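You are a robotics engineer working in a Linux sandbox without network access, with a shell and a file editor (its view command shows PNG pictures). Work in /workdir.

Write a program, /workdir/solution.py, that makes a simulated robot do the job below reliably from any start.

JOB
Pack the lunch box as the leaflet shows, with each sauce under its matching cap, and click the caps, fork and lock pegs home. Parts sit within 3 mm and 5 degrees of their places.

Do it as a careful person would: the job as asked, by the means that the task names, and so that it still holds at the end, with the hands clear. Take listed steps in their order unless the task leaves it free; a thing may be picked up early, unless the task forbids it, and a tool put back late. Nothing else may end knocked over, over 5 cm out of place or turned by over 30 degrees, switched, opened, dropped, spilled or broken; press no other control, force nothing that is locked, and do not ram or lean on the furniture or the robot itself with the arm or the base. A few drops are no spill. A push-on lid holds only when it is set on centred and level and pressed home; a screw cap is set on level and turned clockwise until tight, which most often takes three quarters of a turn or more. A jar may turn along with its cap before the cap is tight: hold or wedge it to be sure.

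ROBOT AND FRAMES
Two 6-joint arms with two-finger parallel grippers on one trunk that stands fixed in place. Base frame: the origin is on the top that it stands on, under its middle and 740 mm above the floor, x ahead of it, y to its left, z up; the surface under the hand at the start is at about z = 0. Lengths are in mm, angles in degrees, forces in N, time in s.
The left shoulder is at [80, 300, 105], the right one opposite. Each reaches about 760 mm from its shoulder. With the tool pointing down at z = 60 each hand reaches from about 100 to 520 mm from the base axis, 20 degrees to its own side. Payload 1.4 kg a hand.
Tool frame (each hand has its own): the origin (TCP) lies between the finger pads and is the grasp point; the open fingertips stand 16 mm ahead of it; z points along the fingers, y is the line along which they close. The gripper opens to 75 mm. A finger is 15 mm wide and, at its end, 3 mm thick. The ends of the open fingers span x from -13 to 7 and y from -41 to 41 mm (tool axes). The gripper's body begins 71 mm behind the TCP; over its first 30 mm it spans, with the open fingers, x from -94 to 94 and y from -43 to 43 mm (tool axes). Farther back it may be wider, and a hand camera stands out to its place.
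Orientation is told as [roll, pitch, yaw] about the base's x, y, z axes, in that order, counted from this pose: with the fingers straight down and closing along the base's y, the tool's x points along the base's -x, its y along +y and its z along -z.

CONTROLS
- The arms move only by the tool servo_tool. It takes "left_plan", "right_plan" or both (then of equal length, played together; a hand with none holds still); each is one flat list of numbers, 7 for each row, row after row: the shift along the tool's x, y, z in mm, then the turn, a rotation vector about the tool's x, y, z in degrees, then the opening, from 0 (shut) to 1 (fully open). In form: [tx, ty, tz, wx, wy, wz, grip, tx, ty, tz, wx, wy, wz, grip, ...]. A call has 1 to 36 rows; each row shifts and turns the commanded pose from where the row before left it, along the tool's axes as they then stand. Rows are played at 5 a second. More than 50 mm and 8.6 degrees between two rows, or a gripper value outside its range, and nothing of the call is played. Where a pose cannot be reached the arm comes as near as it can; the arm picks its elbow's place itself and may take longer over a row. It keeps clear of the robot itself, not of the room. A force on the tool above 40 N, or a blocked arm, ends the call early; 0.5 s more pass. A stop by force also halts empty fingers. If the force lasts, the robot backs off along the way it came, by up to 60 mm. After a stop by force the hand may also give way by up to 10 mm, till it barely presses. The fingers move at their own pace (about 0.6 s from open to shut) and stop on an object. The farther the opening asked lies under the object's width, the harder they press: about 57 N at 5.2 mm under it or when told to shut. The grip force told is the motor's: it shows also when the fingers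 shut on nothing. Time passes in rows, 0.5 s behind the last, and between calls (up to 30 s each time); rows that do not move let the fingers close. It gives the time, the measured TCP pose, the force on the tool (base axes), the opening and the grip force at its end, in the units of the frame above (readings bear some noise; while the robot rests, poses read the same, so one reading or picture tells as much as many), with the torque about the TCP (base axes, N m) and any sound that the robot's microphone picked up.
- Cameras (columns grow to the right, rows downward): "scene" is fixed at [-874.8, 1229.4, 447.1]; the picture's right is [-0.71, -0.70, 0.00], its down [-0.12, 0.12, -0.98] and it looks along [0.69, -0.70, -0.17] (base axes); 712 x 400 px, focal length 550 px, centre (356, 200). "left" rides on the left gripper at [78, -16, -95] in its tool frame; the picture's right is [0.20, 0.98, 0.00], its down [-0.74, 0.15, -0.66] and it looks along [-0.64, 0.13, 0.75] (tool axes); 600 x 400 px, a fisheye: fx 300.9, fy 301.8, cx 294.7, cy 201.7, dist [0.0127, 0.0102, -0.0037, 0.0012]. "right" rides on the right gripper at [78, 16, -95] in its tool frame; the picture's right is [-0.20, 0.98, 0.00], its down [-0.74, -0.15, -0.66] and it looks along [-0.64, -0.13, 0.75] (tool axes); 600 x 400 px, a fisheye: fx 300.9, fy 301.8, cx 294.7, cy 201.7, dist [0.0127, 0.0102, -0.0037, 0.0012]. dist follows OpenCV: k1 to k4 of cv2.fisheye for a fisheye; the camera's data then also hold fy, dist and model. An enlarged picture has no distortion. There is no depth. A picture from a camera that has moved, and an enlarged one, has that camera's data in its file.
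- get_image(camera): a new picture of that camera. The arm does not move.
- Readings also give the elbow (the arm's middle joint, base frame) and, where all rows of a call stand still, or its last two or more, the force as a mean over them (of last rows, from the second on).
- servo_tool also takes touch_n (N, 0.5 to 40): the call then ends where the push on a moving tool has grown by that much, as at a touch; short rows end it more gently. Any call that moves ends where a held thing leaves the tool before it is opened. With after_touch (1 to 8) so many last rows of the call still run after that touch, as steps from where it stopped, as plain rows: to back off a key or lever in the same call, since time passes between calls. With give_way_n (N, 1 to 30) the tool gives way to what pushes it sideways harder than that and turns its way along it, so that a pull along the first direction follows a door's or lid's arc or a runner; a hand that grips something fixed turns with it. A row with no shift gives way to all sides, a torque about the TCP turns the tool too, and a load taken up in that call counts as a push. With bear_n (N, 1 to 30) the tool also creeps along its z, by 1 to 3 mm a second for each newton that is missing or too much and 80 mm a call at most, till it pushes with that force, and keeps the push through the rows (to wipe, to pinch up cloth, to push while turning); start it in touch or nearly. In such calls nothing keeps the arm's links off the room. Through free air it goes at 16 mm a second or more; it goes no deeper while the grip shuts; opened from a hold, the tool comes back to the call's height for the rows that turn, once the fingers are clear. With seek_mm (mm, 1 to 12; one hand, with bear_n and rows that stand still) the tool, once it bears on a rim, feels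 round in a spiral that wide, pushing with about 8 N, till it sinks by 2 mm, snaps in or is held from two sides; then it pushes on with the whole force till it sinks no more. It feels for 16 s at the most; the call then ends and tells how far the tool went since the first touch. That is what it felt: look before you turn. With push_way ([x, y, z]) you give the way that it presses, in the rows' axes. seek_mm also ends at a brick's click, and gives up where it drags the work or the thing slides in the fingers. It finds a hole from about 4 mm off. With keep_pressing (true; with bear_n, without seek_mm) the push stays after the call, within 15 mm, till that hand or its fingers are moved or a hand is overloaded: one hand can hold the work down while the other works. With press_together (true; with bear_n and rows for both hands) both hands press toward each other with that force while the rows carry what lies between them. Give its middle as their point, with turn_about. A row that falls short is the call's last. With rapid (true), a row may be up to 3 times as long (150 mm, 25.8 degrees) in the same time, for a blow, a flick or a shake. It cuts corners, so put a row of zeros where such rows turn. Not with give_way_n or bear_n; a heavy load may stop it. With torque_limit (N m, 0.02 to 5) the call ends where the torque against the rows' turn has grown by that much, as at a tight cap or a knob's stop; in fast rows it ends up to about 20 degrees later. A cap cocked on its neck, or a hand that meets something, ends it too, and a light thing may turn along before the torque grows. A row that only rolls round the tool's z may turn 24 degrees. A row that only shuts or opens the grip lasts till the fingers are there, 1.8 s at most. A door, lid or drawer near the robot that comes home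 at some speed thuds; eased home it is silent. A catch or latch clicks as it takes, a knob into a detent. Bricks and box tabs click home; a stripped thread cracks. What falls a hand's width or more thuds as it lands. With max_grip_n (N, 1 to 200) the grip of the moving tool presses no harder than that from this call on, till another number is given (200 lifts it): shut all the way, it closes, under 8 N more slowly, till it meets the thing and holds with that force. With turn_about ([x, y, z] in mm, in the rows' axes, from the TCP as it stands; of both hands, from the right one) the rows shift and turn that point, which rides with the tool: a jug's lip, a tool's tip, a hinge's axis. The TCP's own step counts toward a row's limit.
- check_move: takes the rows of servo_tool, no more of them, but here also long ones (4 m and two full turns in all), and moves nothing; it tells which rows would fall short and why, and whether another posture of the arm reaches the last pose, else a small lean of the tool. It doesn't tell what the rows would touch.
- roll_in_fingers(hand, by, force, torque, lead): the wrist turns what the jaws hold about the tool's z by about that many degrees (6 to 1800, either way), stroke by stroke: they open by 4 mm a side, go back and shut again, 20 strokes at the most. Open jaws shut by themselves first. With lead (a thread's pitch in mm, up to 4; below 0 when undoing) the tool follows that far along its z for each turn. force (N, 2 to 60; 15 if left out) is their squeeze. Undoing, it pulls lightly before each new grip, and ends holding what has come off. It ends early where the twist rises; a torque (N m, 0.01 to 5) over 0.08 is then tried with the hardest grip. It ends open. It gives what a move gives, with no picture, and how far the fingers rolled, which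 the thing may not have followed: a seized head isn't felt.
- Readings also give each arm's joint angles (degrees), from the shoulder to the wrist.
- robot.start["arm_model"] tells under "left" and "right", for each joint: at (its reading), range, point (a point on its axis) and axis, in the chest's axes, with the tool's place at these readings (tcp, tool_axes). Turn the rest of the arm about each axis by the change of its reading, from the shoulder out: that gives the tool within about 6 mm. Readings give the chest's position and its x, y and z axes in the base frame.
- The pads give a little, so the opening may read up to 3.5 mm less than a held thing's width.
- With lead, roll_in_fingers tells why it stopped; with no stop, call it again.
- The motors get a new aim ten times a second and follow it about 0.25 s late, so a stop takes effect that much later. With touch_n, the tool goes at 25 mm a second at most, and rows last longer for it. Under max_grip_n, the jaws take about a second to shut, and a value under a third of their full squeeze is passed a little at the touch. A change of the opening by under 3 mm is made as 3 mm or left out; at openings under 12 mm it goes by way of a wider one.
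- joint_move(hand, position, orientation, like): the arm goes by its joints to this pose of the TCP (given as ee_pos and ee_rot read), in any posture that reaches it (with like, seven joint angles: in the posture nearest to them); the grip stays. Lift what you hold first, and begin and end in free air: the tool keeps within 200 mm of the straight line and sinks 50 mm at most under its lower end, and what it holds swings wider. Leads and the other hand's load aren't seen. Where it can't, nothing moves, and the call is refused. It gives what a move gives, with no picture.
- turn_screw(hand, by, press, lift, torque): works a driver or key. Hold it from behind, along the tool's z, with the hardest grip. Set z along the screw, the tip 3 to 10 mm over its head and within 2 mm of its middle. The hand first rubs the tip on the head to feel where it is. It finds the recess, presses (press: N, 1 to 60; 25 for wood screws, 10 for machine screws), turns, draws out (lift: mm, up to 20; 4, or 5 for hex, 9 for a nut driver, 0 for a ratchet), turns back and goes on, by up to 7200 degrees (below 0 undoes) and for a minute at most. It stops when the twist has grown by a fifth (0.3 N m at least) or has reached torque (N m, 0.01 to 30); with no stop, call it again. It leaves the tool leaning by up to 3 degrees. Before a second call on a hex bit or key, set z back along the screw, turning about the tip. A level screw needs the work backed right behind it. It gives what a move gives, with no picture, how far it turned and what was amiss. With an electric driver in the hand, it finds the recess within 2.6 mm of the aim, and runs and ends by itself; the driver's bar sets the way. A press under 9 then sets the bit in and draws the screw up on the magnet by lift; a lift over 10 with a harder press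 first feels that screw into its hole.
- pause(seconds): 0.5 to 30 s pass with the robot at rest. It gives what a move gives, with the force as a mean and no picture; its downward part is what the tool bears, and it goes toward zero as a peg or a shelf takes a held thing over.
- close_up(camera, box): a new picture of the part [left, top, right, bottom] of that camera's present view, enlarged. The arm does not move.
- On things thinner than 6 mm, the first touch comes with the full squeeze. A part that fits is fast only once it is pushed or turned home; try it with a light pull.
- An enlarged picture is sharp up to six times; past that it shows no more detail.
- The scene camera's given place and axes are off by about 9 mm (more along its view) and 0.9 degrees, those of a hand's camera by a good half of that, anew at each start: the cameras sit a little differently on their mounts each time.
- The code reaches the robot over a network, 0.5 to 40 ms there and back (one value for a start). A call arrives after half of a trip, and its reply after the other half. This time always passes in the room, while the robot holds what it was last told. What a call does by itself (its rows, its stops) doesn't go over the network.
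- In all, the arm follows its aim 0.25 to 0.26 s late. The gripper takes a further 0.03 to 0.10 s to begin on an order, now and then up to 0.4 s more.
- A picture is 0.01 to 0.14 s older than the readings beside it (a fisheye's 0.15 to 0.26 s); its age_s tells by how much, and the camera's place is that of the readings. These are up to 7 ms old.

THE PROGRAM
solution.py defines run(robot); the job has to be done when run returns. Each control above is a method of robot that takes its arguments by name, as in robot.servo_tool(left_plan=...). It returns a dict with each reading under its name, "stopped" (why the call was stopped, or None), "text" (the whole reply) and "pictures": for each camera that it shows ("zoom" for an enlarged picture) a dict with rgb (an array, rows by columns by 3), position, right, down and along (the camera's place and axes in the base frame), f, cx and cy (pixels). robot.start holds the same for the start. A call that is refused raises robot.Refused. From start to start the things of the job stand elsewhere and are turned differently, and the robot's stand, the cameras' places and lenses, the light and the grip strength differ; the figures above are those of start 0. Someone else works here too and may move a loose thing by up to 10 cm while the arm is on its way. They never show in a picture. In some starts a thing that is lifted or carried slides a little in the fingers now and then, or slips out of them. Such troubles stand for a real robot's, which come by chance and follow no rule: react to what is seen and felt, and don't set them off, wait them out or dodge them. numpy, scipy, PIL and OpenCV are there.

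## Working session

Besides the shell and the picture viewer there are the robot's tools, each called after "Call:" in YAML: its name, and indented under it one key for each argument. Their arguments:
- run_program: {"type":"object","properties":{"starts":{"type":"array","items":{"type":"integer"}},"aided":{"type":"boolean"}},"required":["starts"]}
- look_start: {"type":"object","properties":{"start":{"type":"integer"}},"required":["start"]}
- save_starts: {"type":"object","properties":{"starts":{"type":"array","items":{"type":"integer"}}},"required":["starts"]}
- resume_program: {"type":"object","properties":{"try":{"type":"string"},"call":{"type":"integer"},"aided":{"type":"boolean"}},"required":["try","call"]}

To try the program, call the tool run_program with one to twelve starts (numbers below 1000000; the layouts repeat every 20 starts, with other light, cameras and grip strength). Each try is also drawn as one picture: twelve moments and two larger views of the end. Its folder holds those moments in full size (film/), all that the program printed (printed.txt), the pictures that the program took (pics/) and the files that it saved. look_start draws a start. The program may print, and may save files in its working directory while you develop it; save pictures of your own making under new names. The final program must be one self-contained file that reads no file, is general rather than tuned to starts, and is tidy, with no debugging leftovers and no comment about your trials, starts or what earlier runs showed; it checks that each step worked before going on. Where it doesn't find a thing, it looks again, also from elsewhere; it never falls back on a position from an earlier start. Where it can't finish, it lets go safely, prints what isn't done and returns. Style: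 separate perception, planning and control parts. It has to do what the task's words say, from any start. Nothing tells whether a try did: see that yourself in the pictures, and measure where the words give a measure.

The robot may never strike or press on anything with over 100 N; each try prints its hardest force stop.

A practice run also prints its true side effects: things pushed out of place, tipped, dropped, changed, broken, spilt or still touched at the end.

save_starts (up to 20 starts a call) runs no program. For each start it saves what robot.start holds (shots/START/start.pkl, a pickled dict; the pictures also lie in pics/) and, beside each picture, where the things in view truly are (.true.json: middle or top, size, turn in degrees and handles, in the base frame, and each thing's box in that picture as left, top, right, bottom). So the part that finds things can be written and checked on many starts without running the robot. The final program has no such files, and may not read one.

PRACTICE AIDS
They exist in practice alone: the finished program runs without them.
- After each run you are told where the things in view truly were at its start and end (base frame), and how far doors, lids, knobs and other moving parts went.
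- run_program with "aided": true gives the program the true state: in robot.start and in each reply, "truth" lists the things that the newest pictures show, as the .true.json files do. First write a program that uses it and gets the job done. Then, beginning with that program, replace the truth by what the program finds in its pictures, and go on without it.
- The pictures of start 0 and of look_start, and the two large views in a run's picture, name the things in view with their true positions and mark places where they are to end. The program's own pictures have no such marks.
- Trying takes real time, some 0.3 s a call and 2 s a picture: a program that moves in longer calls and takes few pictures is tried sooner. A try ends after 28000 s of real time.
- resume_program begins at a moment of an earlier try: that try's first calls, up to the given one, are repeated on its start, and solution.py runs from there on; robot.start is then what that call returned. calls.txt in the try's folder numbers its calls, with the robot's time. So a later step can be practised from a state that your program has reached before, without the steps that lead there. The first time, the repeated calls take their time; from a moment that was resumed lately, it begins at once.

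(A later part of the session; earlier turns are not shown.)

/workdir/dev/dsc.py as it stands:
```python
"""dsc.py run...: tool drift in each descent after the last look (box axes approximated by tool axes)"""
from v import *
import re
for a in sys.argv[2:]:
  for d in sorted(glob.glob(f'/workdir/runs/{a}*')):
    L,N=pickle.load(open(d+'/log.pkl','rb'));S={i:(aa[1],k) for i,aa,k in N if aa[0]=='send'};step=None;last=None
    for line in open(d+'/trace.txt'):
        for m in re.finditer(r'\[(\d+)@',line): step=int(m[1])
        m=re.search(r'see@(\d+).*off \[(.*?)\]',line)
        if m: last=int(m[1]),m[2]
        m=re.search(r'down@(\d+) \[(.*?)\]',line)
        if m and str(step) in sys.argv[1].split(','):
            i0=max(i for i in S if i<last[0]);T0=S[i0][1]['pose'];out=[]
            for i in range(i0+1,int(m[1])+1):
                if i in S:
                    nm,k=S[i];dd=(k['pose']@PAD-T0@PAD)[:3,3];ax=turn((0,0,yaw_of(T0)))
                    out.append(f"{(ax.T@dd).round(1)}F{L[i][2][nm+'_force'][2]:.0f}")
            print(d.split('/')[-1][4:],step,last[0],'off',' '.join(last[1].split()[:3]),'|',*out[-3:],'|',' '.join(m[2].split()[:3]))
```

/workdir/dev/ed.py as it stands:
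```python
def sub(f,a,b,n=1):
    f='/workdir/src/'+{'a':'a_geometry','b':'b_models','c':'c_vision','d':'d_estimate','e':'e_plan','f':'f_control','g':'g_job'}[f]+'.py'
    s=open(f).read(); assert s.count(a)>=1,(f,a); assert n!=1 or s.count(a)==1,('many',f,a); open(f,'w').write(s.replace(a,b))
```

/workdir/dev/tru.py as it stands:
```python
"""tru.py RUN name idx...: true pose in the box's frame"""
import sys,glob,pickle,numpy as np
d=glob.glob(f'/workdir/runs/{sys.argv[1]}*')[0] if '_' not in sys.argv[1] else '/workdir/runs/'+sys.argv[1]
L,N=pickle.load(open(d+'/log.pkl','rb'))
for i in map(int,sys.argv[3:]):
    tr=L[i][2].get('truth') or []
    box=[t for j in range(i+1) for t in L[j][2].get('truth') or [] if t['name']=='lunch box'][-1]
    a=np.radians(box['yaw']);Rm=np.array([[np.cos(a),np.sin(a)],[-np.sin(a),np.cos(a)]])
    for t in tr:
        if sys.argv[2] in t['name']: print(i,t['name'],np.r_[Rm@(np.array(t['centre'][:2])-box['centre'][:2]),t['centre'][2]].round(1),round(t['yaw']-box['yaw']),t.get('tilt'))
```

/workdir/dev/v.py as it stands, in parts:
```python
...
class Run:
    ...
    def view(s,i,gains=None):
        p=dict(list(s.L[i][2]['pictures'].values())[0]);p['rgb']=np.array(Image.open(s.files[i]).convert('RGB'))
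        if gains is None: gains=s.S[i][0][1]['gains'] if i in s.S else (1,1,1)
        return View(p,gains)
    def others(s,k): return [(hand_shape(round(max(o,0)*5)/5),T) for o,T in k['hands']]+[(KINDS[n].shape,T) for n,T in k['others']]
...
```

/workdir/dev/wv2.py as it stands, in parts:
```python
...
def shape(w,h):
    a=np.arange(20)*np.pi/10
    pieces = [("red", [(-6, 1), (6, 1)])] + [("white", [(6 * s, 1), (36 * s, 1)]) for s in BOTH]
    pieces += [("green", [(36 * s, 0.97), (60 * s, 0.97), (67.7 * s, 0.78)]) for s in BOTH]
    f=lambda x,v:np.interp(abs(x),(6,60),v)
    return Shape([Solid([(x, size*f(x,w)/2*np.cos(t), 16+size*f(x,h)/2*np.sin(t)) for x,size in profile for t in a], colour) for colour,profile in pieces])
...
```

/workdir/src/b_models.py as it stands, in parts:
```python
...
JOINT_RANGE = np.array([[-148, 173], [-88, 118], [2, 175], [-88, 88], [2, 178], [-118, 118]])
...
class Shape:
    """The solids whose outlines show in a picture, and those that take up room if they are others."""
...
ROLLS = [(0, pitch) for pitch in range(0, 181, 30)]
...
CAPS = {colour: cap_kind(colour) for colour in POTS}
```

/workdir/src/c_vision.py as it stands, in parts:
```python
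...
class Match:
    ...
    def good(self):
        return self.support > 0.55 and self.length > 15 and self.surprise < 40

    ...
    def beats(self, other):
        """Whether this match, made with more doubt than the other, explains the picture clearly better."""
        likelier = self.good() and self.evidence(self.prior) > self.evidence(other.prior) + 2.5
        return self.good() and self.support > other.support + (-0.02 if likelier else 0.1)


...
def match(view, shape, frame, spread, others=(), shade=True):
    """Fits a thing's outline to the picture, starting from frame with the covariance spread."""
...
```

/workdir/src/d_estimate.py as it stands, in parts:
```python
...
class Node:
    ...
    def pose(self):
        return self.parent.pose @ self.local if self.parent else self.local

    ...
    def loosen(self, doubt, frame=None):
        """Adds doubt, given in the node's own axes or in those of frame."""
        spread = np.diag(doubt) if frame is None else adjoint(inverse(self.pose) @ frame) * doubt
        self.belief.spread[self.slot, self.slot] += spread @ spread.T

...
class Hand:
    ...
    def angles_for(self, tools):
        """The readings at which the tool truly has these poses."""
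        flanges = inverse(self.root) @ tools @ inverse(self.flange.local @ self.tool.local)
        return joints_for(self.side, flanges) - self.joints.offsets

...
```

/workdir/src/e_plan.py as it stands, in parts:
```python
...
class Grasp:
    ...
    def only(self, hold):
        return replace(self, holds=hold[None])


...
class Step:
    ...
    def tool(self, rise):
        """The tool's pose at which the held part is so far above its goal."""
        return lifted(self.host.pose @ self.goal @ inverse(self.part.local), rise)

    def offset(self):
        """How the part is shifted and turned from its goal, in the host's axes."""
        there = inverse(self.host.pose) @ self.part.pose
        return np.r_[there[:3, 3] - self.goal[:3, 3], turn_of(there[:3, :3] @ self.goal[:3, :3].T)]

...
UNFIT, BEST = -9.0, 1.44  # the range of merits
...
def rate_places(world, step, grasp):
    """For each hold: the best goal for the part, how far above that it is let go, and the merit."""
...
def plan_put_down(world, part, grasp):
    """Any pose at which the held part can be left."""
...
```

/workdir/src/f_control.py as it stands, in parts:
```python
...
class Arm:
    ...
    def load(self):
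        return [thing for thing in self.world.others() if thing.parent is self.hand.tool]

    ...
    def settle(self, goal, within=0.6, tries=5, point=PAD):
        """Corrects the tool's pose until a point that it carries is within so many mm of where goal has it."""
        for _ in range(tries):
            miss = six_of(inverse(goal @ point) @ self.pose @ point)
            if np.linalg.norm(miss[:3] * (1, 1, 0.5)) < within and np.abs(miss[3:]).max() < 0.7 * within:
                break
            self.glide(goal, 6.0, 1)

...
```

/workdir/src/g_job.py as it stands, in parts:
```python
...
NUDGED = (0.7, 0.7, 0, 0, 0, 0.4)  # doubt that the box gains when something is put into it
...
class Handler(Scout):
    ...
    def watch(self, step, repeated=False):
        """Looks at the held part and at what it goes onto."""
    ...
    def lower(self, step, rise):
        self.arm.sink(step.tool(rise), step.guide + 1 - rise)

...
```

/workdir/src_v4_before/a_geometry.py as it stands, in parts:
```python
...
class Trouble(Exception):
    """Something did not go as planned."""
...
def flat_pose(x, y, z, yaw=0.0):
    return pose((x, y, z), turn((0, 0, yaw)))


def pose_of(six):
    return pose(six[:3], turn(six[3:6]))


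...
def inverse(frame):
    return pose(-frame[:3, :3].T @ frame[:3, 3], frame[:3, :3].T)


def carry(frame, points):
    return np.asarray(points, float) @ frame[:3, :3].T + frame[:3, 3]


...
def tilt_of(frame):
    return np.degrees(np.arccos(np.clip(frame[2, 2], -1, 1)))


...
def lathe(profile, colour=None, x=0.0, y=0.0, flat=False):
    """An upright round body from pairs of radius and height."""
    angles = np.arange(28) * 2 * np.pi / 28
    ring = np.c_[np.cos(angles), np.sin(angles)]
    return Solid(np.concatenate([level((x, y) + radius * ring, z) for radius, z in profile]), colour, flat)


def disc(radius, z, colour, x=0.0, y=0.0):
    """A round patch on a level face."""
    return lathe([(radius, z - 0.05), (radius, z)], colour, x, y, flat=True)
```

```bash
cd /workdir/dev; python3 - <<'EOF'
import pickle,numpy as np
L,N=pickle.load(open('/workdir/runs/035_start10/log.pkl','rb'));last=None
for i,(n,k,q) in enumerate(L):
    b=[t for t in q.get('truth') or [] if t['name']=='lunch box']
    if b and n=='get_image':
        c=(tuple(b[0]['centre'][:2]),b[0]['yaw'])
        if c!=last: print(i,c,end='; ')
        last=c
EOF
echo; grep -n "drag" ../runs/035_start10/trace.txt; python3 tru.py 035_start10 "white pot cap" 574 582 588 598 610; OMP_NUM_THREADS=1 python3 v.py 035_start10 574 582 588 598 604 610
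```

```text
3 ((366.0, 31.0), -1.0); 56 ((211.0, 1.0), 45.0); 582 ((219.0, 9.0), 47.0); 588 ((219.0, 9.0), 46.0); 621 ((220.0, 10.0), 47.0); 738 ((210.0, 4.0), -14.0); 
2:[0@38] drag right -> [211.0 0.1] 45
128:[12@718] drag left -> [211.6 -1.0] -14
574 white pot cap [ 26.9 -42.4  94. ] -36 1
582 white pot cap [ 70.4 -30.1  59. ] -36 16
588 white pot cap [ 19.8 -39.2  82. ] 99 26
598 white pot cap [ 19.9 -35.   59. ] 100 15
610 white pot cap [ 21.3 -35.   58. ] 100 15
```

View /workdir/pics/m.png

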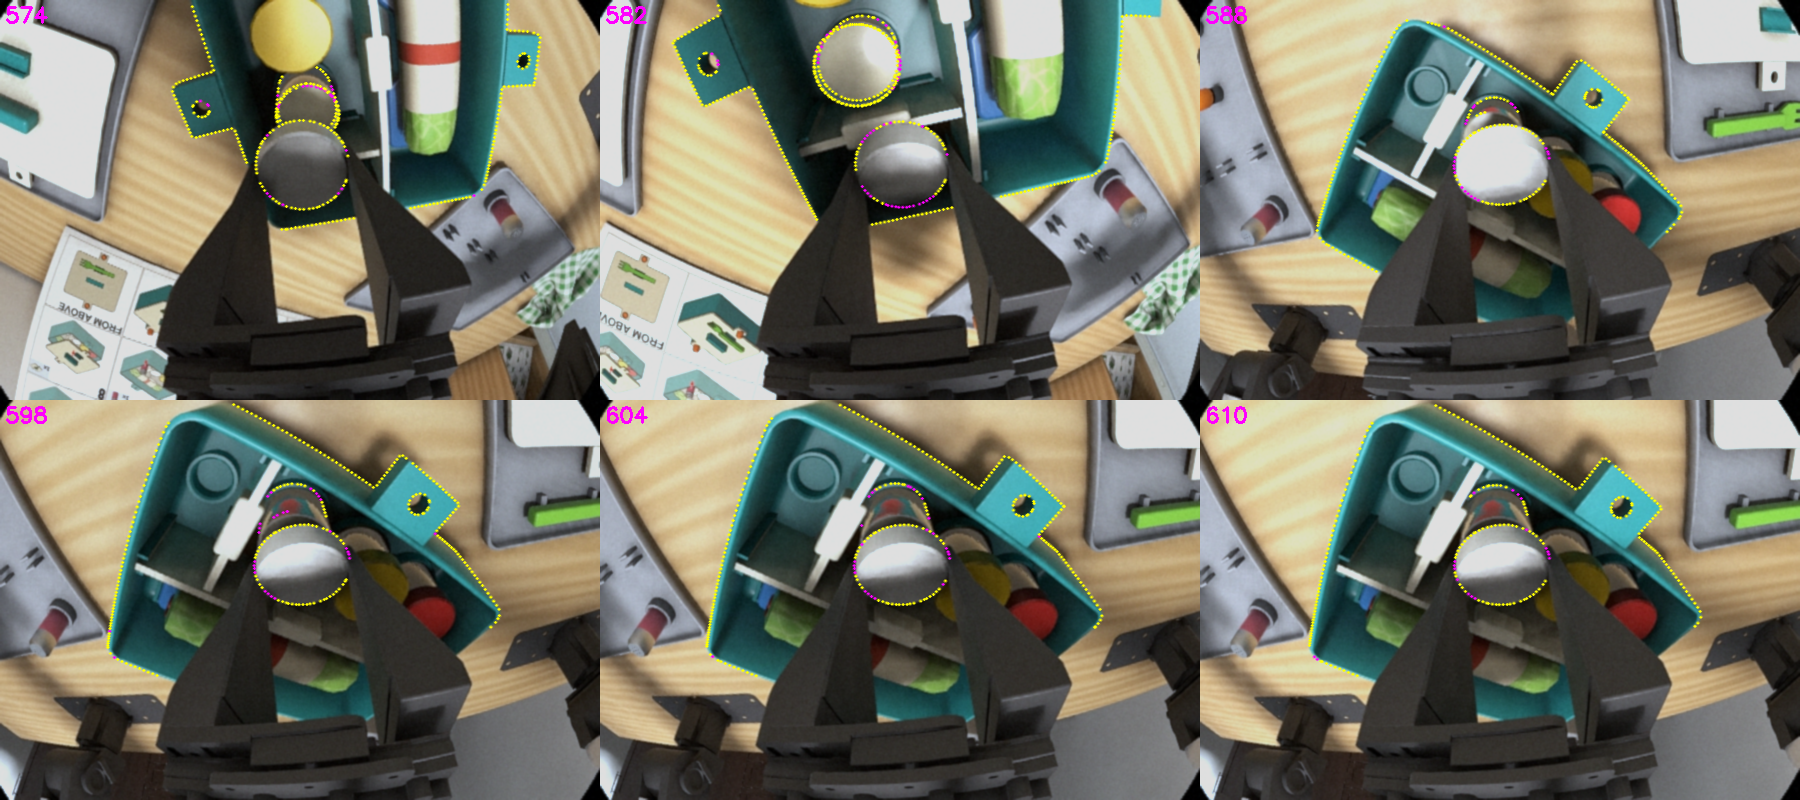

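```bash
cd /workdir/dev; cat > cv.py <<'EOF'
from v import *
prof=[(20.45, 0), (20.45, 11), (19.5, 12)]
def variants(c):
    return [CAPS[c].shape, Shape([lathe(prof,c)],[lathe(prof)]), Shape([lathe(prof,c),disc(20,12,"rim")],[lathe(prof,c)])]
for colour in sys.argv[1].split(','):
  A=[];name=colour+' cap'
  for d in sorted(x for a in sys.argv[2:] for x in glob.glob(f'/workdir/runs/{a}*')):
    try: R=Run(d.split('/')[-1])
    except Exception: continue
    S={}
    for i in R.S:
        p=[k for n,k in R.S[i] if n==name and k['held']];b=[k for n,k in R.S[i] if 'box' in n]
        if len(p)>1 and b and i in R.files: S[i]=(p,b[0])
    ids=sorted(S)[:2];out=[]
    if len(ids)<2: continue
    for sh in variants(colour):
        es=[]
        for n,i in enumerate(ids):
            (k,k2,*_),b=S[i];tool=k['hands'][0 if k['hand']=='left' else 1][1];v=R.view(i)
            if n==0: loc=inverse(tool)@k['frame'];P=k['prior'];loc0=loc
            m=match(v,sh,tool@loc,P,R.others(k));m2=match(v,sh,tool@loc,P+k2['prior']-k['prior'],R.others(k));w=m2.beats(m);m=m2 if w else m
            if m.good(): loc=loc@pose_of(m.change);P=m.spread+np.diag([.2,.2,.2,.2,.2,.2])**2
            tr=R.L[i][2].get('truth') or [];tb=[t for t in tr if t['name']=='lunch box'];tp=[t for t in tr if colour+' pot cap' in t['name']]
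            if not tp or not tb: continue
            B=b['frame']@pose_of(b['change']);rel=inverse(B)@tool@loc;y=np.radians(tb[0]['yaw']);Rm=np.array([[np.cos(y),np.sin(y)],[-np.sin(y),np.cos(y)]])
            e=np.r_[Rm@(np.array(tp[0]['centre'][:2])-tb[0]['centre'][:2]),tp[0]['centre'][2]]-carry(rel,(0,0,6));T=inverse(B)@tool
            es.append(np.r_[e[:2]@T[:2,0],e[:2]@T[:2,1],e[2],tilt_of(rel)-tp[0]['tilt'],m.support])
        out.append(np.mean(es,0))
    A.append(out);print(d.split('/')[-1][:11].ljust(11),*[o.round(1) for o in out])
  for m,s in zip(np.mean(A,0),np.std(A,0)): print(colour,m.round(2),s.round(2))
EOF
OMP_NUM_THREADS=1 python3 cv.py white 020 021 022 023 026 034 035;  OMP_NUM_THREADS=1 python3 cv.py red,yellow 020 023 026 034 035 | grep -v start
```

```text
022_start1  [ 0.5  0.3  0.8 -0.1  0.9] [ 0.6  0.3  1.  -0.7  1. ] [ 0.7  0.3  1.8 -0.8  1. ]
023_start2  [ 0.5 -0.5  0.5  0.2  0.9] [ 0.8 -0.4  0.8  0.3  1. ] [ 0.3 -0.5  0.2  2.3  0.9]
023_start5  [-0.5  0.4  0.3  0.5  0.9] [-0.4  0.4  0.4  0.3  0.8] [-0.2  0.5  1.3  2.9  0.7]
026_start4  [-0.9  0.4  2.   0.8  0.8] [ 0.4  0.8  1.  -0.1  0.9] [ 0.2  0.7  1.2 -0.2  0.9]
034_start6  [-0.8  0.6  0.4  1.1  0.9] [-0.9  0.7  0.3  0.8  0.9] [-0.6  0.6  1.3  3.2  0.9]
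034_start8  [-1.6 -0.6  1.2 -0.2  0.9] [ 0.2 -0.1  1.  -0.5  1. ] [ 0.3 -0.1  1.8 -0.5  0.9]
035_start10 [ 5.2 -1.2  1.8  5.2  0.7] [ 6.6 -0.8  0.7 -2.2  0.8] [ 6.3 -0.8  0.4  0.   0.8]
035_start7  [-0.   0.1  0.   0.9  0.9] [0.1 0.1 0.2 0.9 0.9] [0.5 0.1 1.3 3.4 0.9]
035_start9  [-0.6 -0.1 -1.1  0.1  0.9] [0.5 0.1 0.4 1.4 0.8] [0.4 0.2 0.8 3.2 0.9]
white [ 0.2  -0.08  0.65  0.93  0.87] [1.88 0.57 0.89 1.57 0.06]
white [0.88 0.12 0.64 0.03 0.9 ] [2.07 0.47 0.3  1.02 0.07]
white [0.88 0.12 1.12 1.5  0.88] [1.96 0.49 0.51 1.71 0.07]
red [ 0.25 -0.02  0.68 -0.23  0.87] [0.68 0.57 0.54 0.51 0.07]
red [ 0.25 -0.02  0.68 -0.23  0.87] [0.68 0.57 0.54 0.51 0.07]
red [-0.27 -0.13  0.29  0.8   0.86] [0.44 0.58 0.84 0.79 0.04]
yellow [ 0.31 -0.01  0.68 -0.1   0.92] [0.64 0.26 0.22 0.21 0.02]
yellow [ 0.31 -0.01  0.68 -0.1   0.92] [0.64 0.26 0.22 0.21 0.02]
yellow [-0.01 -0.07  0.57  1.07  0.9 ] [0.97 0.25 0.99 0.63 0.02]
```

```bash
cd /workdir/dev; cat > p4.py <<'EOF'
from ed import sub
sub('b','in_hand=shape(32)','in_hand=shape(31)')
sub('b','''    toppled = Shape([lathe(profile, colour)], mark=(colour, 6))
''','''    whole = Shape([lathe(profile, colour)], mark=(colour, 6))
''')
sub('b','''shape, 0, ROLLS[:4], toppled, hollow=True)''','''shape, 0, ROLLS[:4], toppled=whole, in_hand=whole, hollow=True)''')
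sub('e','flat_pose(0, 42, 4), 6, tilts=(0, 4, 7))','flat_pose(0, 42, 4), 6.5, proud=2.5, tilts=(0, 4, 7))')
sub('e','flat_pose(0, 0, 36), 8, 15, 4.5)','flat_pose(0, 0, 36), 8.5, 15, 4.5)')
sub('e','flat_pose(7.7, -42, 75.3), 4, 15, 4.5)','flat_pose(7.7, -42, 75.3), 5, 15, 4.5)')
sub('e','''    proud: float = 3.5 ''','''    proud: float = 3.8 ''')
sub('g','PROBES = [(0, 0), (-1.8, 0), (1.8, 0), (0, 0), (0, 1.5), (0, -1.5)]','PROBES = [(0, 0), (0, 0), (-1.4, 0), (1.4, 0), (0, 1), (0, -1)]')
sub('g','''        (step.goal,), (rise,), _ = rate_places(self.world, step, step.grasp.only(inverse(part.local)))
''','''        (step.goal,), (rise,), (merit,) = rate_places(self.world, step, step.grasp.only(inverse(part.local)))
        if merit < POOREST:
            step.spot = plan_put_down(self.world, part, step.grasp)
            raise Trouble(f"the {part.name} needs another grasp")
''')
sub('e','''UNFIT, BEST = -9.0, 1.44  # the range of merits
''','''UNFIT, POOREST, BEST = -9.0, -0.7, 1.44  # merits: of what cannot be done, of the least worth trying, of the best
''')
sub('e','if merit < -0.7:','if merit < POOREST:')
sub('g','''        arm.clicks, highest = 0, max(step.proud, rise + 4)
        self.lower(step, rise - 2)
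        if step.offset()[2] > highest:
            self.box.loosen(NUDGED)
            self.watch(step)
        if step.offset()[2] > highest:
''','''        arm.settle(step.tool(step.guide + 1.5), 0.5, 4, part.local)
        arm.clicks = 0
        self.lower(step, rise - 2)
        if step.offset()[2] > step.proud:
            self.box.loosen(NUDGED)
            self.watch(step)
        if step.offset()[2] > step.proud:
''')
sub('f','''    def sink(self, goal, free_above=np.inf):
''','''    def check_reach(self, goal):
        angles = self.hand.angles_for(goal)
        if not ((angles > JOINT_RANGE[:, 0] - 1) & (angles < JOINT_RANGE[:, 1] + 1)).all():
            raise Trouble(f"the {self.name} arm cannot reach")

    def sink(self, goal, free_above=np.inf):
''')
sub('f','''        height = self.pose[2, 3] - goal[2, 3]
''','''        self.check_reach(goal)
        height = self.pose[2, 3] - goal[2, 3]
''')
sub('f','''        for _ in range(tries):
''','''        self.check_reach(goal)
        for _ in range(tries):
''')
sub('g','for _ in range(16):','for _ in range(20):')
EOF
python3 p4.py; cd ..; awk 'length>120 {print FNR": "$0}' src/*.py; grep -n "def rate_places" -A10 src/e_plan.py | head -12; echo VERBOSE=0 > dev/r.py; ./build.sh dev/r.py
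```

```text
221:def rate_places(world, step, grasp):
222-    """For each hold: the best goal for the part, how far above that it is let go, and the merit."""
223-    goals, releases, costs = goals_for(step, grasp)
224-    obstacles, seat = world.obstacles(step.part), (step.host.pose @ step.seat)[:3, 3]
225-    tools = step.host.pose @ releases @ grasp.holds[:, None]
226-    room = clearance(hand_points(grasp.width + 5), tools, obstacles)
227-    merits = rate(grasp.hand, tools, headroom(obstacles, seat) - seat[2] - min(grasp.rises), room) - costs
228-    best = merits.argmax(1)
229-    return goals[best], (releases - goals)[best, 2, 3], merits.max(1)
230-
231-
2440 solution.py
```

Call:
run_program:
  starts: [11,12,13]
  aided: true

```text
start 11: the program ran to its end; ended at 1192 s after 729 calls; force stops 0; side effects: none; picture: runs/036_start11/film.png
truly, at the start (base frame, mm): lunch box middle [292.0, -22.0, 33.0], turned -92.0 degrees; ice pack middle [417.0, 337.0, 12.0], turned -90.0 degrees; rolled lettuce wrap middle [347.0, 337.0, 20.0], turned -90.0 degrees; long divider middle [287.0, 325.0, 31.0], turned -90.0 degrees; short divider middle [287.0, 190.0, 30.0], turned -90.0 degrees; ketchup pot middle [232.0, 320.0, 26.0], turned -90.0 degrees; mustard pot middle [232.0, 250.0, 26.0], turned -90.0 degrees; mayo pot middle [232.0, 390.0, 27.0], turned -90.0 degrees; lunch box lid middle [344.0, -281.0, 20.0], turned -85.0 degrees; red pot cap middle [295.0, -431.0, 10.0], turned -85.0 degrees; yellow pot cap middle [430.0, -420.0, 10.0], turned -85.0 degrees; white pot cap middle [362.0, -425.0, 10.0], turned -85.0 degrees; lunch fork middle [220.0, -282.0, 17.0], turned -85.0 degrees; lock peg middle [417.0, 190.0, 19.0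], turned -90.0 degrees; lock peg middle [352.0, 190.0, 19.0], turned -90.0 degrees; first lunch tray middle [325.0, 285.0, 9.0], turned -90.0 degrees
truly, at the end (base frame, mm): lunch box middle [232.0, -60.0, 33.0], turned 165.0 degrees; lunch box lid middle [231.0, -60.0, 76.0], turned 165.0 degrees; lunch fork middle [234.0, -18.0, 81.0], turned 166.0 degrees; lock peg middle [255.0, 25.0, 71.0], turned -89.0 degrees; lock peg middle [209.0, -145.0, 71.0], turned -90.0 degrees; second lunch tray middle [327.0, -321.0, 7.0], turned -85.0 degrees; first lunch tray middle [325.0, 285.0, 9.0], turned -90.0 degrees; green napkin middle [271.0, 557.0, 17.0], its own corners [[352.0, 619.0, 1.0], [296.0, 518.0, 1.0], [279.0, 411.0, 0.0], [160.0, 639.0, 1.0]], 40% lying open; lunch box leaflet middle [589.0, 66.0, 133.0], turned -92.0 degrees
missing [] box [288.2 -23.4] -92@42
@45 Trying again: the lunch box is not where it was
@303 Trying again: the mustard pot does not go in
The lunch box is packed.

start 12: the program ran to its end; ended at 1156 s after 708 calls; force stops 0; side effects: none; picture: runs/036_start12/film.png
truly, at the start (base frame, mm): lunch box middle [323.0, -85.0, 33.0], turned -91.0 degrees; ice pack middle [416.0, 285.0, 12.0], turned -90.0 degrees; rolled lettuce wrap middle [346.0, 284.0, 20.0], turned -90.0 degrees; long divider middle [286.0, 272.0, 30.0], turned -90.0 degrees; short divider middle [287.0, 137.0, 30.0], turned -90.0 degrees; ketchup pot middle [231.0, 267.0, 26.0], turned -90.0 degrees; mustard pot middle [232.0, 197.0, 26.0], turned -90.0 degrees; mayo pot middle [231.0, 337.0, 27.0], turned -90.0 degrees; lunch box lid middle [326.0, -331.0, 20.0], turned -77.0 degrees; red pot cap middle [300.0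, -486.0, 10.0], turned -77.0 degrees; yellow pot cap middle [432.0, -456.0, 10.0], turned -77.0 degrees; white pot cap middle [366.0, -471.0, 10.0], turned -77.0 degrees; lunch fork middle [203.0, -350.0, 17.0], turned -77.0 degrees; lock peg middle [417.0, 138.0, 19.0], turned -90.0 degrees; lock peg middle [352.0, 138.0, 19.0], turned -90.0 degrees; first lunch tray middle [325.0, 232.0, 9.0], turned -90.0 degrees
truly, at the end (base frame, mm): lunch box middle [244.0, -39.0, 33.0], turned 166.0 degrees; lunch box lid middle [245.0, -39.0, 76.0], turned 166.0 degrees; lunch fork middle [247.0, 4.0, 81.0], turned 166.0 degrees; lock peg middle [265.0, 47.0, 71.0], turned -74.0 degrees; lock peg middle [223.0, -124.0, 71.0], turned -104.0 degrees; second lunch tray middle [315.0, -373.0, 7.0], turned -77.0 degrees; first lunch tray middle [325.0, 232.0, 9.0], turned -90.0 degrees; green napkin middle [271.0, 507.0, 17.0], its own corners [[352.0, 569.0, 1.0], [296.0, 468.0, 1.0], [278.0, 361.0, 0.0], [160.0, 589.0, 1.0]], 40% lying open; lunch box leaflet middle [608.0, -58.0, 133.0], turned -89.0 degrees
missing [] box [328.3 -86.8] -92@41
@108 Trying again: the ice pack does not go in
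@293 Trying again: the mustard pot is not in the fingers
found mustard pot@302 [274 292 25] 2 true [265 291 27] 0
The lunch box is packed.

start 13: the program ran to its end; ended at 1057 s after 682 calls; force stops 0; side effects: none; picture: runs/036_start13/film.png
truly, at the start (base frame, mm): lunch box middle [276.0, 10.0, 33.0], turned 92.0 degrees; ice pack middle [423.0, 370.0, 12.0], turned -93.0 degrees; rolled lettuce wrap middle [354.0, 374.0, 20.0], turned -93.0 degrees; long divider middle [293.0, 365.0, 30.0], turned -93.0 degrees; short divider middle [286.0, 230.0, 30.0], turned -93.0 degrees; ketchup pot middle [238.0, 363.0, 26.0], turned -93.0 degrees; mustard pot middle [234.0, 293.0, 26.0], turned -93.0 degrees; mayo pot middle [241.0, 433.0, 27.0], turned -93.0 degrees; mini shaker middle [229.0, 223.0, 29.0], turned -93.0 degrees; lunch box lid middle [344.0, -240.0, 20.0], turned -85.0 degrees; red pot cap middle [296.0, -390.0, 10.0], turned -85.0 degrees; yellow pot cap middle [432.0, -378.0, 10.0], turned -85.0 degrees; white pot cap middle [364.0, -384.0, 10.0], turned -85.0 degrees; lunch fork middle [220.0, -242.0, 17.0], turned -85.0 degrees; lock peg middle [416.0, 224.0, 19.0], turned -93.0 degrees; lock peg middle [351.0, 227.0, 19.0], turned -93.0 degrees
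truly, at the end (base frame, mm): lunch box middle [212.0, 4.0, 33.0], turned 45.0 degrees; lunch box lid middle [212.0, 4.0, 76.0], turned 45.0 degrees; lunch fork middle [247.0, -20.0, 81.0], turned 45.0 degrees; lock peg middle [274.0, -58.0, 71.0], turned -63.0 degrees; first lunch tray middle [329.0, 323.0, 9.0], turned -93.0 degrees; second lunch tray middle [328.0, -280.0, 7.0], turned -85.0 degrees; green napkin middle [271.0, 607.0, 17.0], its own corners [[352.0, 669.0, 1.0], [296.0, 568.0, 1.0], [278.0, 461.0, 0.0], [160.0, 689.0, 1.0]], 40% lying open; lunch box leaflet middle [595.0, 47.0, 133.0], turned -87.0 degrees
missing [] box [275.2 6.7] 93@40
@42 Trying again: the lunch box is not where it was
The lunch box is packed.
```

```bash
cd /workdir/dev; python3 sc.py 036; OMP_NUM_THREADS=1 python3 dsc.py 0,1,2,3,5,9 036 | cut -c1-140; grep -B4 -A5 "does not go in" ../runs/036_start11/trace.txt | cut -c1-140;  grep -h "set@" ../runs/036*/trace.txt | grep -v CLICK | awk '{s=$0; gsub(/.*\[/,"",s); gsub(/\].*/,"",s); split(s,a," "); if (a[1]>1.8||a[2]>2||a[2]<-2||a[3]>3) print}'; for r in 11 12 13; do grep -h "^\(\[0@[0-9]*\] \)*drag\|TROUBLE" ../runs/036_start$r/trace.txt; done
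```

```text
036_start11 ice(-1,-1,0|0,0) wrap(0,-1,0|0,0) long(0,0,0|0,0) short(1,-1,0|0,0) ketchup(0,0,0|0,0) mustard(1,0,0|0,0) mayo(0,0,0|0,0) lid(1,0,0|0,0) redC(0,0,0|0,0) yellowC(1,0,0|0,0) whiteC(0,0,0|0,0) fork(1,1,0|1,0) shaker(1,0,0|0,0) peg+(0,0,0|0,0) peg-(0,0,0|0,2)
036_start12 ice(-1,-1,0|0,0) wrap(0,1,0|0,0) long(0,0,0|0,0) short(0,-1,0|0,0) ketchup(0,-1,0|0,0) mustard(0,0,0|0,0) mayo(0,0,0|0,0) lid(-1,0,0|0,0) redC(0,-1,0|0,0) yellowC(0,0,0|0,0) whiteC(0,0,0|0,0) fork(0,0,0|0,0) shaker(1,0,0|0,0) peg+(0,0,0|0,1) peg-(0,-1,0|0,0)
036_start13 ice(0,-1,0|0,0) wrap(-1,-2,0|0,0) long(-1,0,0|0,0) short(0,0,0|0,0) ketchup(-1,0,0|0,0) mustard(0,0,0|0,0) mayo(0,-1,0|0,0) shaker(1,0,0|0,0) lid(0,0,0|0,0) redC(-1,0,0|0,0) yellowC(0,0,0|0,0) whiteC(0,-1,0|0,0) fork(0,0,0|0,0) peg+(0,0,0|0,1) peg-(0,0,0|0,2)
start11 0 102 off 0.8 -0.2 9.8 | [-1.   0.2 -2.1]F-1 [-0.9  0.  -7.8]F1 [-1.2  0.2 -9.4]F0 | -0.6 0.2 0.6
start11 1 144 off -0.3 0.1 6.1 | [-0.6  0.2 -2.6]F-0 [-0.4 -0.7 -2.6]F-1 [-0.2 -0.3 -5.6]F2 | -0.3 -0.2 0.7
start11 2 183 off 0.1 -0.1 65.8 | [  0.5   0.7 -50.4]F-0 [  0.2   0.4 -58.1]F-0 [  0.    0.4 -64.3]F4 | 0.2 0.2 1.4
start11 3 217 off 0.6 0.3 66.8 | [  0.9  -0.7 -52.3]F0 [  0.7  -0.7 -59.8]F-1 [  0.8  -0.7 -65.9]F5 | -0.3 -0.3 0.9
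start11 5 297 off 0.4 0.1 13.6 | [ 2.2  0.8 -3.7]F1 [ 0.9  0.8 -3.1]F-0 [-0.9 -0.7 -4.7]F2 | -0.6 1.1 9.2
start11 5 324 off 0.3 -0.4 13.4 | [-0.2 -0.7 -2.2]F-1 [ 0.1 -0.1 -6. ]F0 [  0.6   1.1 -11.8]F2 | 1.4 -0.9 1.6
start11 9 489 off -0.5 0.0 12.6 | [-0.2 -0.9 -3.2]F0 [ 0.  -1.7 -8.1]F0 [ -0.4  -0.8 -13.1]F-0 | -0.1 -0.5 -0.7
start12 0 97 off 0.5 -1.6 8.7 | [-1.2  1.5 -0.3]F-0 [-1.7  2.  -3.4]F2 [-2.   2.2 -4.6]F2 | -1.5 0.7 4.0
start12 0 125 off 0.2 0.4 10.2 | [ 0.1 -0.1 -2.5]F-1 [-0.4 -0.5 -5.1]F-1 [ 0.2 -0.5 -8.9]F-1 | 0.1 -0.2 1.3
start12 1 160 off 0.4 0.4 6.2 | [ 0.4 -0.3 -3.3]F-1 [-0.2 -0.1 -2.6]F-1 [-0.9  0.6 -4.9]F3 | -0.9 0.9 1.0
start12 2 194 off 0.3 -0.1 67.4 | [  0.1  -0.1 -52.8]F1 [ -0.1   0.1 -61.4]F-0 [ -0.4  -0.  -66.1]F4 | -0.4 -0.2 1.1
start12 3 227 off -0.2 0.6 66.0 | [  0.4   0.2 -51.3]F1 [  1.    0.6 -59.9]F0 [  1.    0.6 -64.8]F5 | 0.3 -0.6 1.0
start12 5 329 off -0.6 0.4 14.2 | [-0.5 -0.6 -0.7]F-1 [ 0.7  0.6 -7.9]F-1 [  0.5   0.7 -12.8]F4 | 0.3 -0.4 1.3
start12 9 489 off -0.1 -0.4 12.5 | [ 0.4 -0.3 -2.4]F-1 [ 0.7  1.  -8.7]F-1 [  0.7   0.3 -11.4]F2 | -0.2 0.5 0.8
start13 0 92 off -0.3 0.1 11.0 | [-0.1  0.  -3.1]F-1 [-0.1  0.3 -7.6]F-1 [ -0.1   0.4 -11.9]F1 | -0.1 -0.1 -0.8
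start13 1 130 off -0.2 0.1 6.3 | [ 0.2  0.7 -2.4]F-0 [-0.3  0.1 -3. ]F-1 [-0.1  0.8 -5.1]F2 | -0.1 -0.8 1.1
start13 2 163 off -0.6 0.2 66.4 | [  0.    0.4 -53.4]F1 [  0.1   0.3 -61.6]F1 [  0.1   0.1 -66.4]F3 | -0.2 -0.1 0.2
start13 3 204 off 0.5 0.1 65.4 | [  0.5   0.7 -51.4]F1 [  1.1   0.5 -59.6]F-0 [  1.1   0.5 -64.1]F4 | 0.0 1.1 1.0
start13 5 285 off 0.1 0.5 14.4 | [ 0.1  0.2 -2.7]F-0 [ 0.3  0.1 -8.2]F0 [  0.5  -0.2 -13.6]F3 | -0.4 0.4 0.7
start13 9 457 off 0.3 0.1 12.1 | [ 1.2 -0.6 -2.3]F-0 [-0.4 -0.1 -6.8]F1 [ -0.2  -0.6 -11.5]F1 | -0.3 -0.4 0.5
  see@292 0.98/85 0.96/402 0.96/402 chg [0.1 -0.0 0.0 -0.0 -0.1 0.1] off [-0.1 1.2 16.8 -0.0 -0.3 0.0]
  see@297 0.96/80 0.97/325 0.97/325 chg [0.1 0.0 0.0 -0.0 -0.0 0.1] off [0.4 0.1 13.6 -0.0 -0.2 0.1]
  down@302 [-0.6 1.1 9.2 0.3 0.1 -0.1] F [0.2, 1.1, 2.3] 
  see@303 0.98/80 0.97/307 0.97/307 chg [0.1 -0.1 0.0 -0.1 -0.0 0.1] off [-0.7 1.2 9.6 0.4 0.1 0.0]
TROUBLE@303 the mustard pot does not go in
[5@306]   see@308 0.95/97 0.94/373 0.94/373 chg [-0.2 0.4 0.3 -0.1 0.1 0.0] off [0.3 -0.8 76.6 -0.0 -0.2 -0.3]
  see@321 0.96/80 0.98/320 0.98/320 chg [0.1 -0.0 -0.0 0.0 -0.0 0.1] off [0.1 -1.0 13.2 -0.1 -0.0 0.2]
  see@324 0.96/81 0.94/313 0.94/313 chg [0.1 -0.1 -0.1 0.0 -0.0 0.1] off [0.3 -0.4 13.4 0.0 -0.1 -0.1]
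  down@330 [1.4 -0.9 1.6 -0.0 -0.1 0.0] F [-0.2, 0.5, 2.0] 
  set@335 mustard pot True 0.94/103 [0.9 -0.2 0.3] 
[0@42] TROUBLE@45 the lunch box is not where it was
[0@48] drag right -> [228.6 -60.8] 165
TROUBLE@303 the mustard pot does not go in
[0@41] drag right -> [249.7 -39.5] 166
TROUBLE@108 the ice pack does not go in
[5@284] TROUBLE@293 the mustard pot is not in the fingers
[0@40] TROUBLE@42 the lunch box is not where it was
[0@45] drag left -> [212.0 -1.3] 45
```

View /workdir/runs/036_start13/film.png

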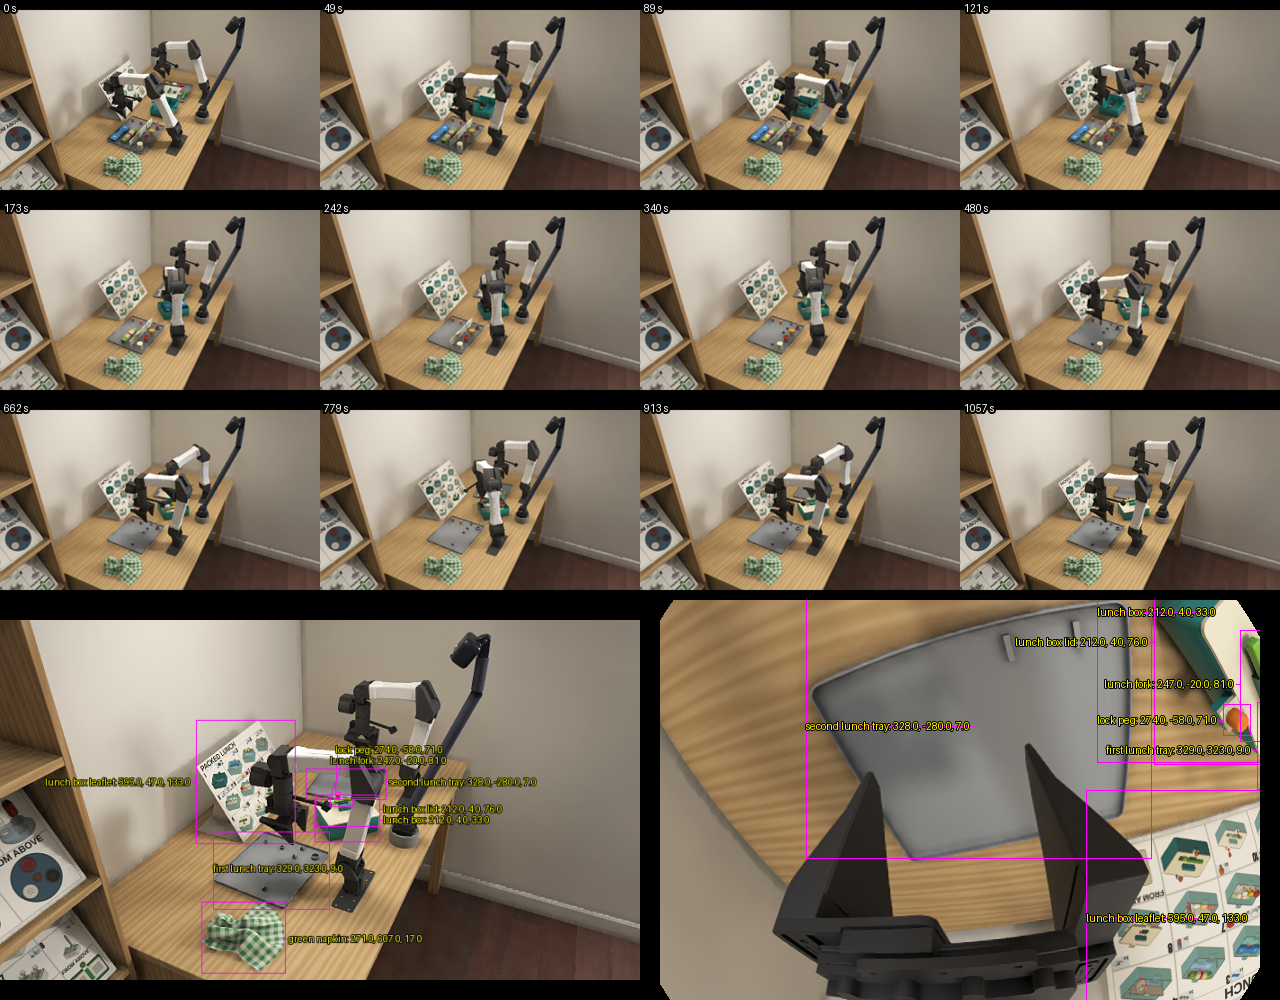

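```bash
cd /workdir && cp -r src src_v5 && wc -l src/*.py && cat build.sh && ls dev && ls runs | tail -12
```

```text
   206 src/a_geometry.py
   257 src/b_models.py
   377 src/c_vision.py
   349 src/d_estimate.py
   485 src/e_plan.py
   173 src/f_control.py
   474 src/g_job.py
  2321 total
#!/bin/bash
# build.sh [final] | build.sh [settings file] [post file]
cd /workdir
cat src/[a-z]_*.py > solution.py
if [ "$1" != final ]; then [ -n "$1" ] && cat "$1" >> solution.py; cat dev/record.py >> solution.py; [ -n "$2" ] && cat "$2" >> solution.py; fi
python3 -m py_compile solution.py && wc -l solution.py
base.py
bias.py
bias2.py
c1.py
c2.py
c3.py
c4.py
c5.py
col.py
core.py
cv.py
d1.py
d2.py
d3.py
d4.py
dsc.py
dsc2.py
e.py
ed.py
et.py
f1.py
fd.pkl
fits.py
g1.py
g2.py
g3.py
g4.py
g5.py
g6.py
g7.py
g7b.py
geo.py
h.py
hb.py
hs.py
hv.py
hv2.py
k1.py
k10.py
k2.pkl
k2.py
k3.py
k4.py
k5.py
k6.py
k7.py
k8.py
k9.py
kin0.py
lens.py
lib.py
loc.py
loc2.py
loc3.py
mont.py
p1.py
p2.py
p3.py
p4.py
pk.py
pl.py
r.py
record.py
rel.py
res.sh
s1.py
s2.py
s3.py
s4.py
sc.py
shots.py
show.py
sl.py
t1.py
t2.py
top.py
tr.py
tru.py
tt.py
v.py
wv.py
wv2.py
x1.py
x_drop.py
x_hand.py
x_probe.py
x_slip.py
x_stiff.py
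z.py
z0.py
031_start4
032_start4
033_start4
034_start6
034_start7
034_start8
035_start10
035_start7
035_start9
036_start11
036_start12
036_start13
```

```bash
cd /workdir && echo VERBOSE=0 > dev/r.py && ./build.sh dev/r.py && cat dev/sc.py
```

```text
2440 solution.py
"""sc.py run...: last true pose of each part in the box's frame (dx dy dz yaw tilt)"""
import sys,glob,pickle,numpy as np
SEAT={'ice pack':(0,42,12,0),'wrap':(0,42,36,0),'long div':(0,5,30,0),'short div':(53,-34.5,30,90),'pot':(None,-36,26,None),'cap':(None,-36,46,None),'shaker':(75,-36,29,None),'lid':(0,0,76,0),'fork':(7.7,-42,81,0),'peg':(0,None,71,None)}
def w(a,p): return (a+p/2)%p-p/2
def score(d):
    L,N=pickle.load(open(d+'/log.pkl','rb'));last={};box=None
    for i,(n,k,r) in enumerate(L):
        tr=r.get('truth') or []
        box=([t for t in tr if t['name']=='lunch box'] or [box])[0]
        if not box: continue
        a=np.radians(box['yaw']);Rm=np.array([[np.cos(a),np.sin(a)],[-np.sin(a),np.cos(a)]])
        for t in tr:
            key=[s for s in SEAT if s in t['name']]
            if not key: continue
            p=np.r_[Rm@(np.array(t['centre'][:2])-box['centre'][:2]),t['centre'][2]];key=key[-1];nm=t['name']
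            if key=='peg':
                if abs(p[0])>30 or abs(p[1])>110: continue
                nm+='+' if p[1]>0 else '-'
            x,y,z,yaw=SEAT[key]
            if x is None: x=min((-68,-22,24),key=lambda v:abs(v-p[0]))
            if y is None: y=88*np.sign(p[1])
            last[nm]=(p-(x,y,z),0 if yaw is None else w(t['yaw']-box['yaw']-yaw,360 if key in('lid','fork') else 180),t.get('tilt'),x)
    out=[]
    for nm,(e,yaw,tilt,x) in last.items():
        bad=np.linalg.norm(e)>2.9 or abs(yaw)>4 or (tilt or 0)>4
        s=nm.replace('lunch ','').replace('rolled lettuce ','').replace(' pot cap','C').replace(' pot','').replace(' divider','').replace('mini ','').replace('lock ','').replace('box ','').replace(' pack','')
        out.append(f"{'!!' if bad else ''}{s}({e[0]:.0f},{e[1]:.0f},{e[2]:.0f}|{yaw:.0f},{tilt})")
    return ' '.join(out).replace('-0,','0,').replace('-0|','0|')
if __name__=='__main__':
    for a in sys.argv[1:]:
        for d in sorted(glob.glob(f'/workdir/runs/{a}*')): print(d.split('/')[-1],score(d))
```

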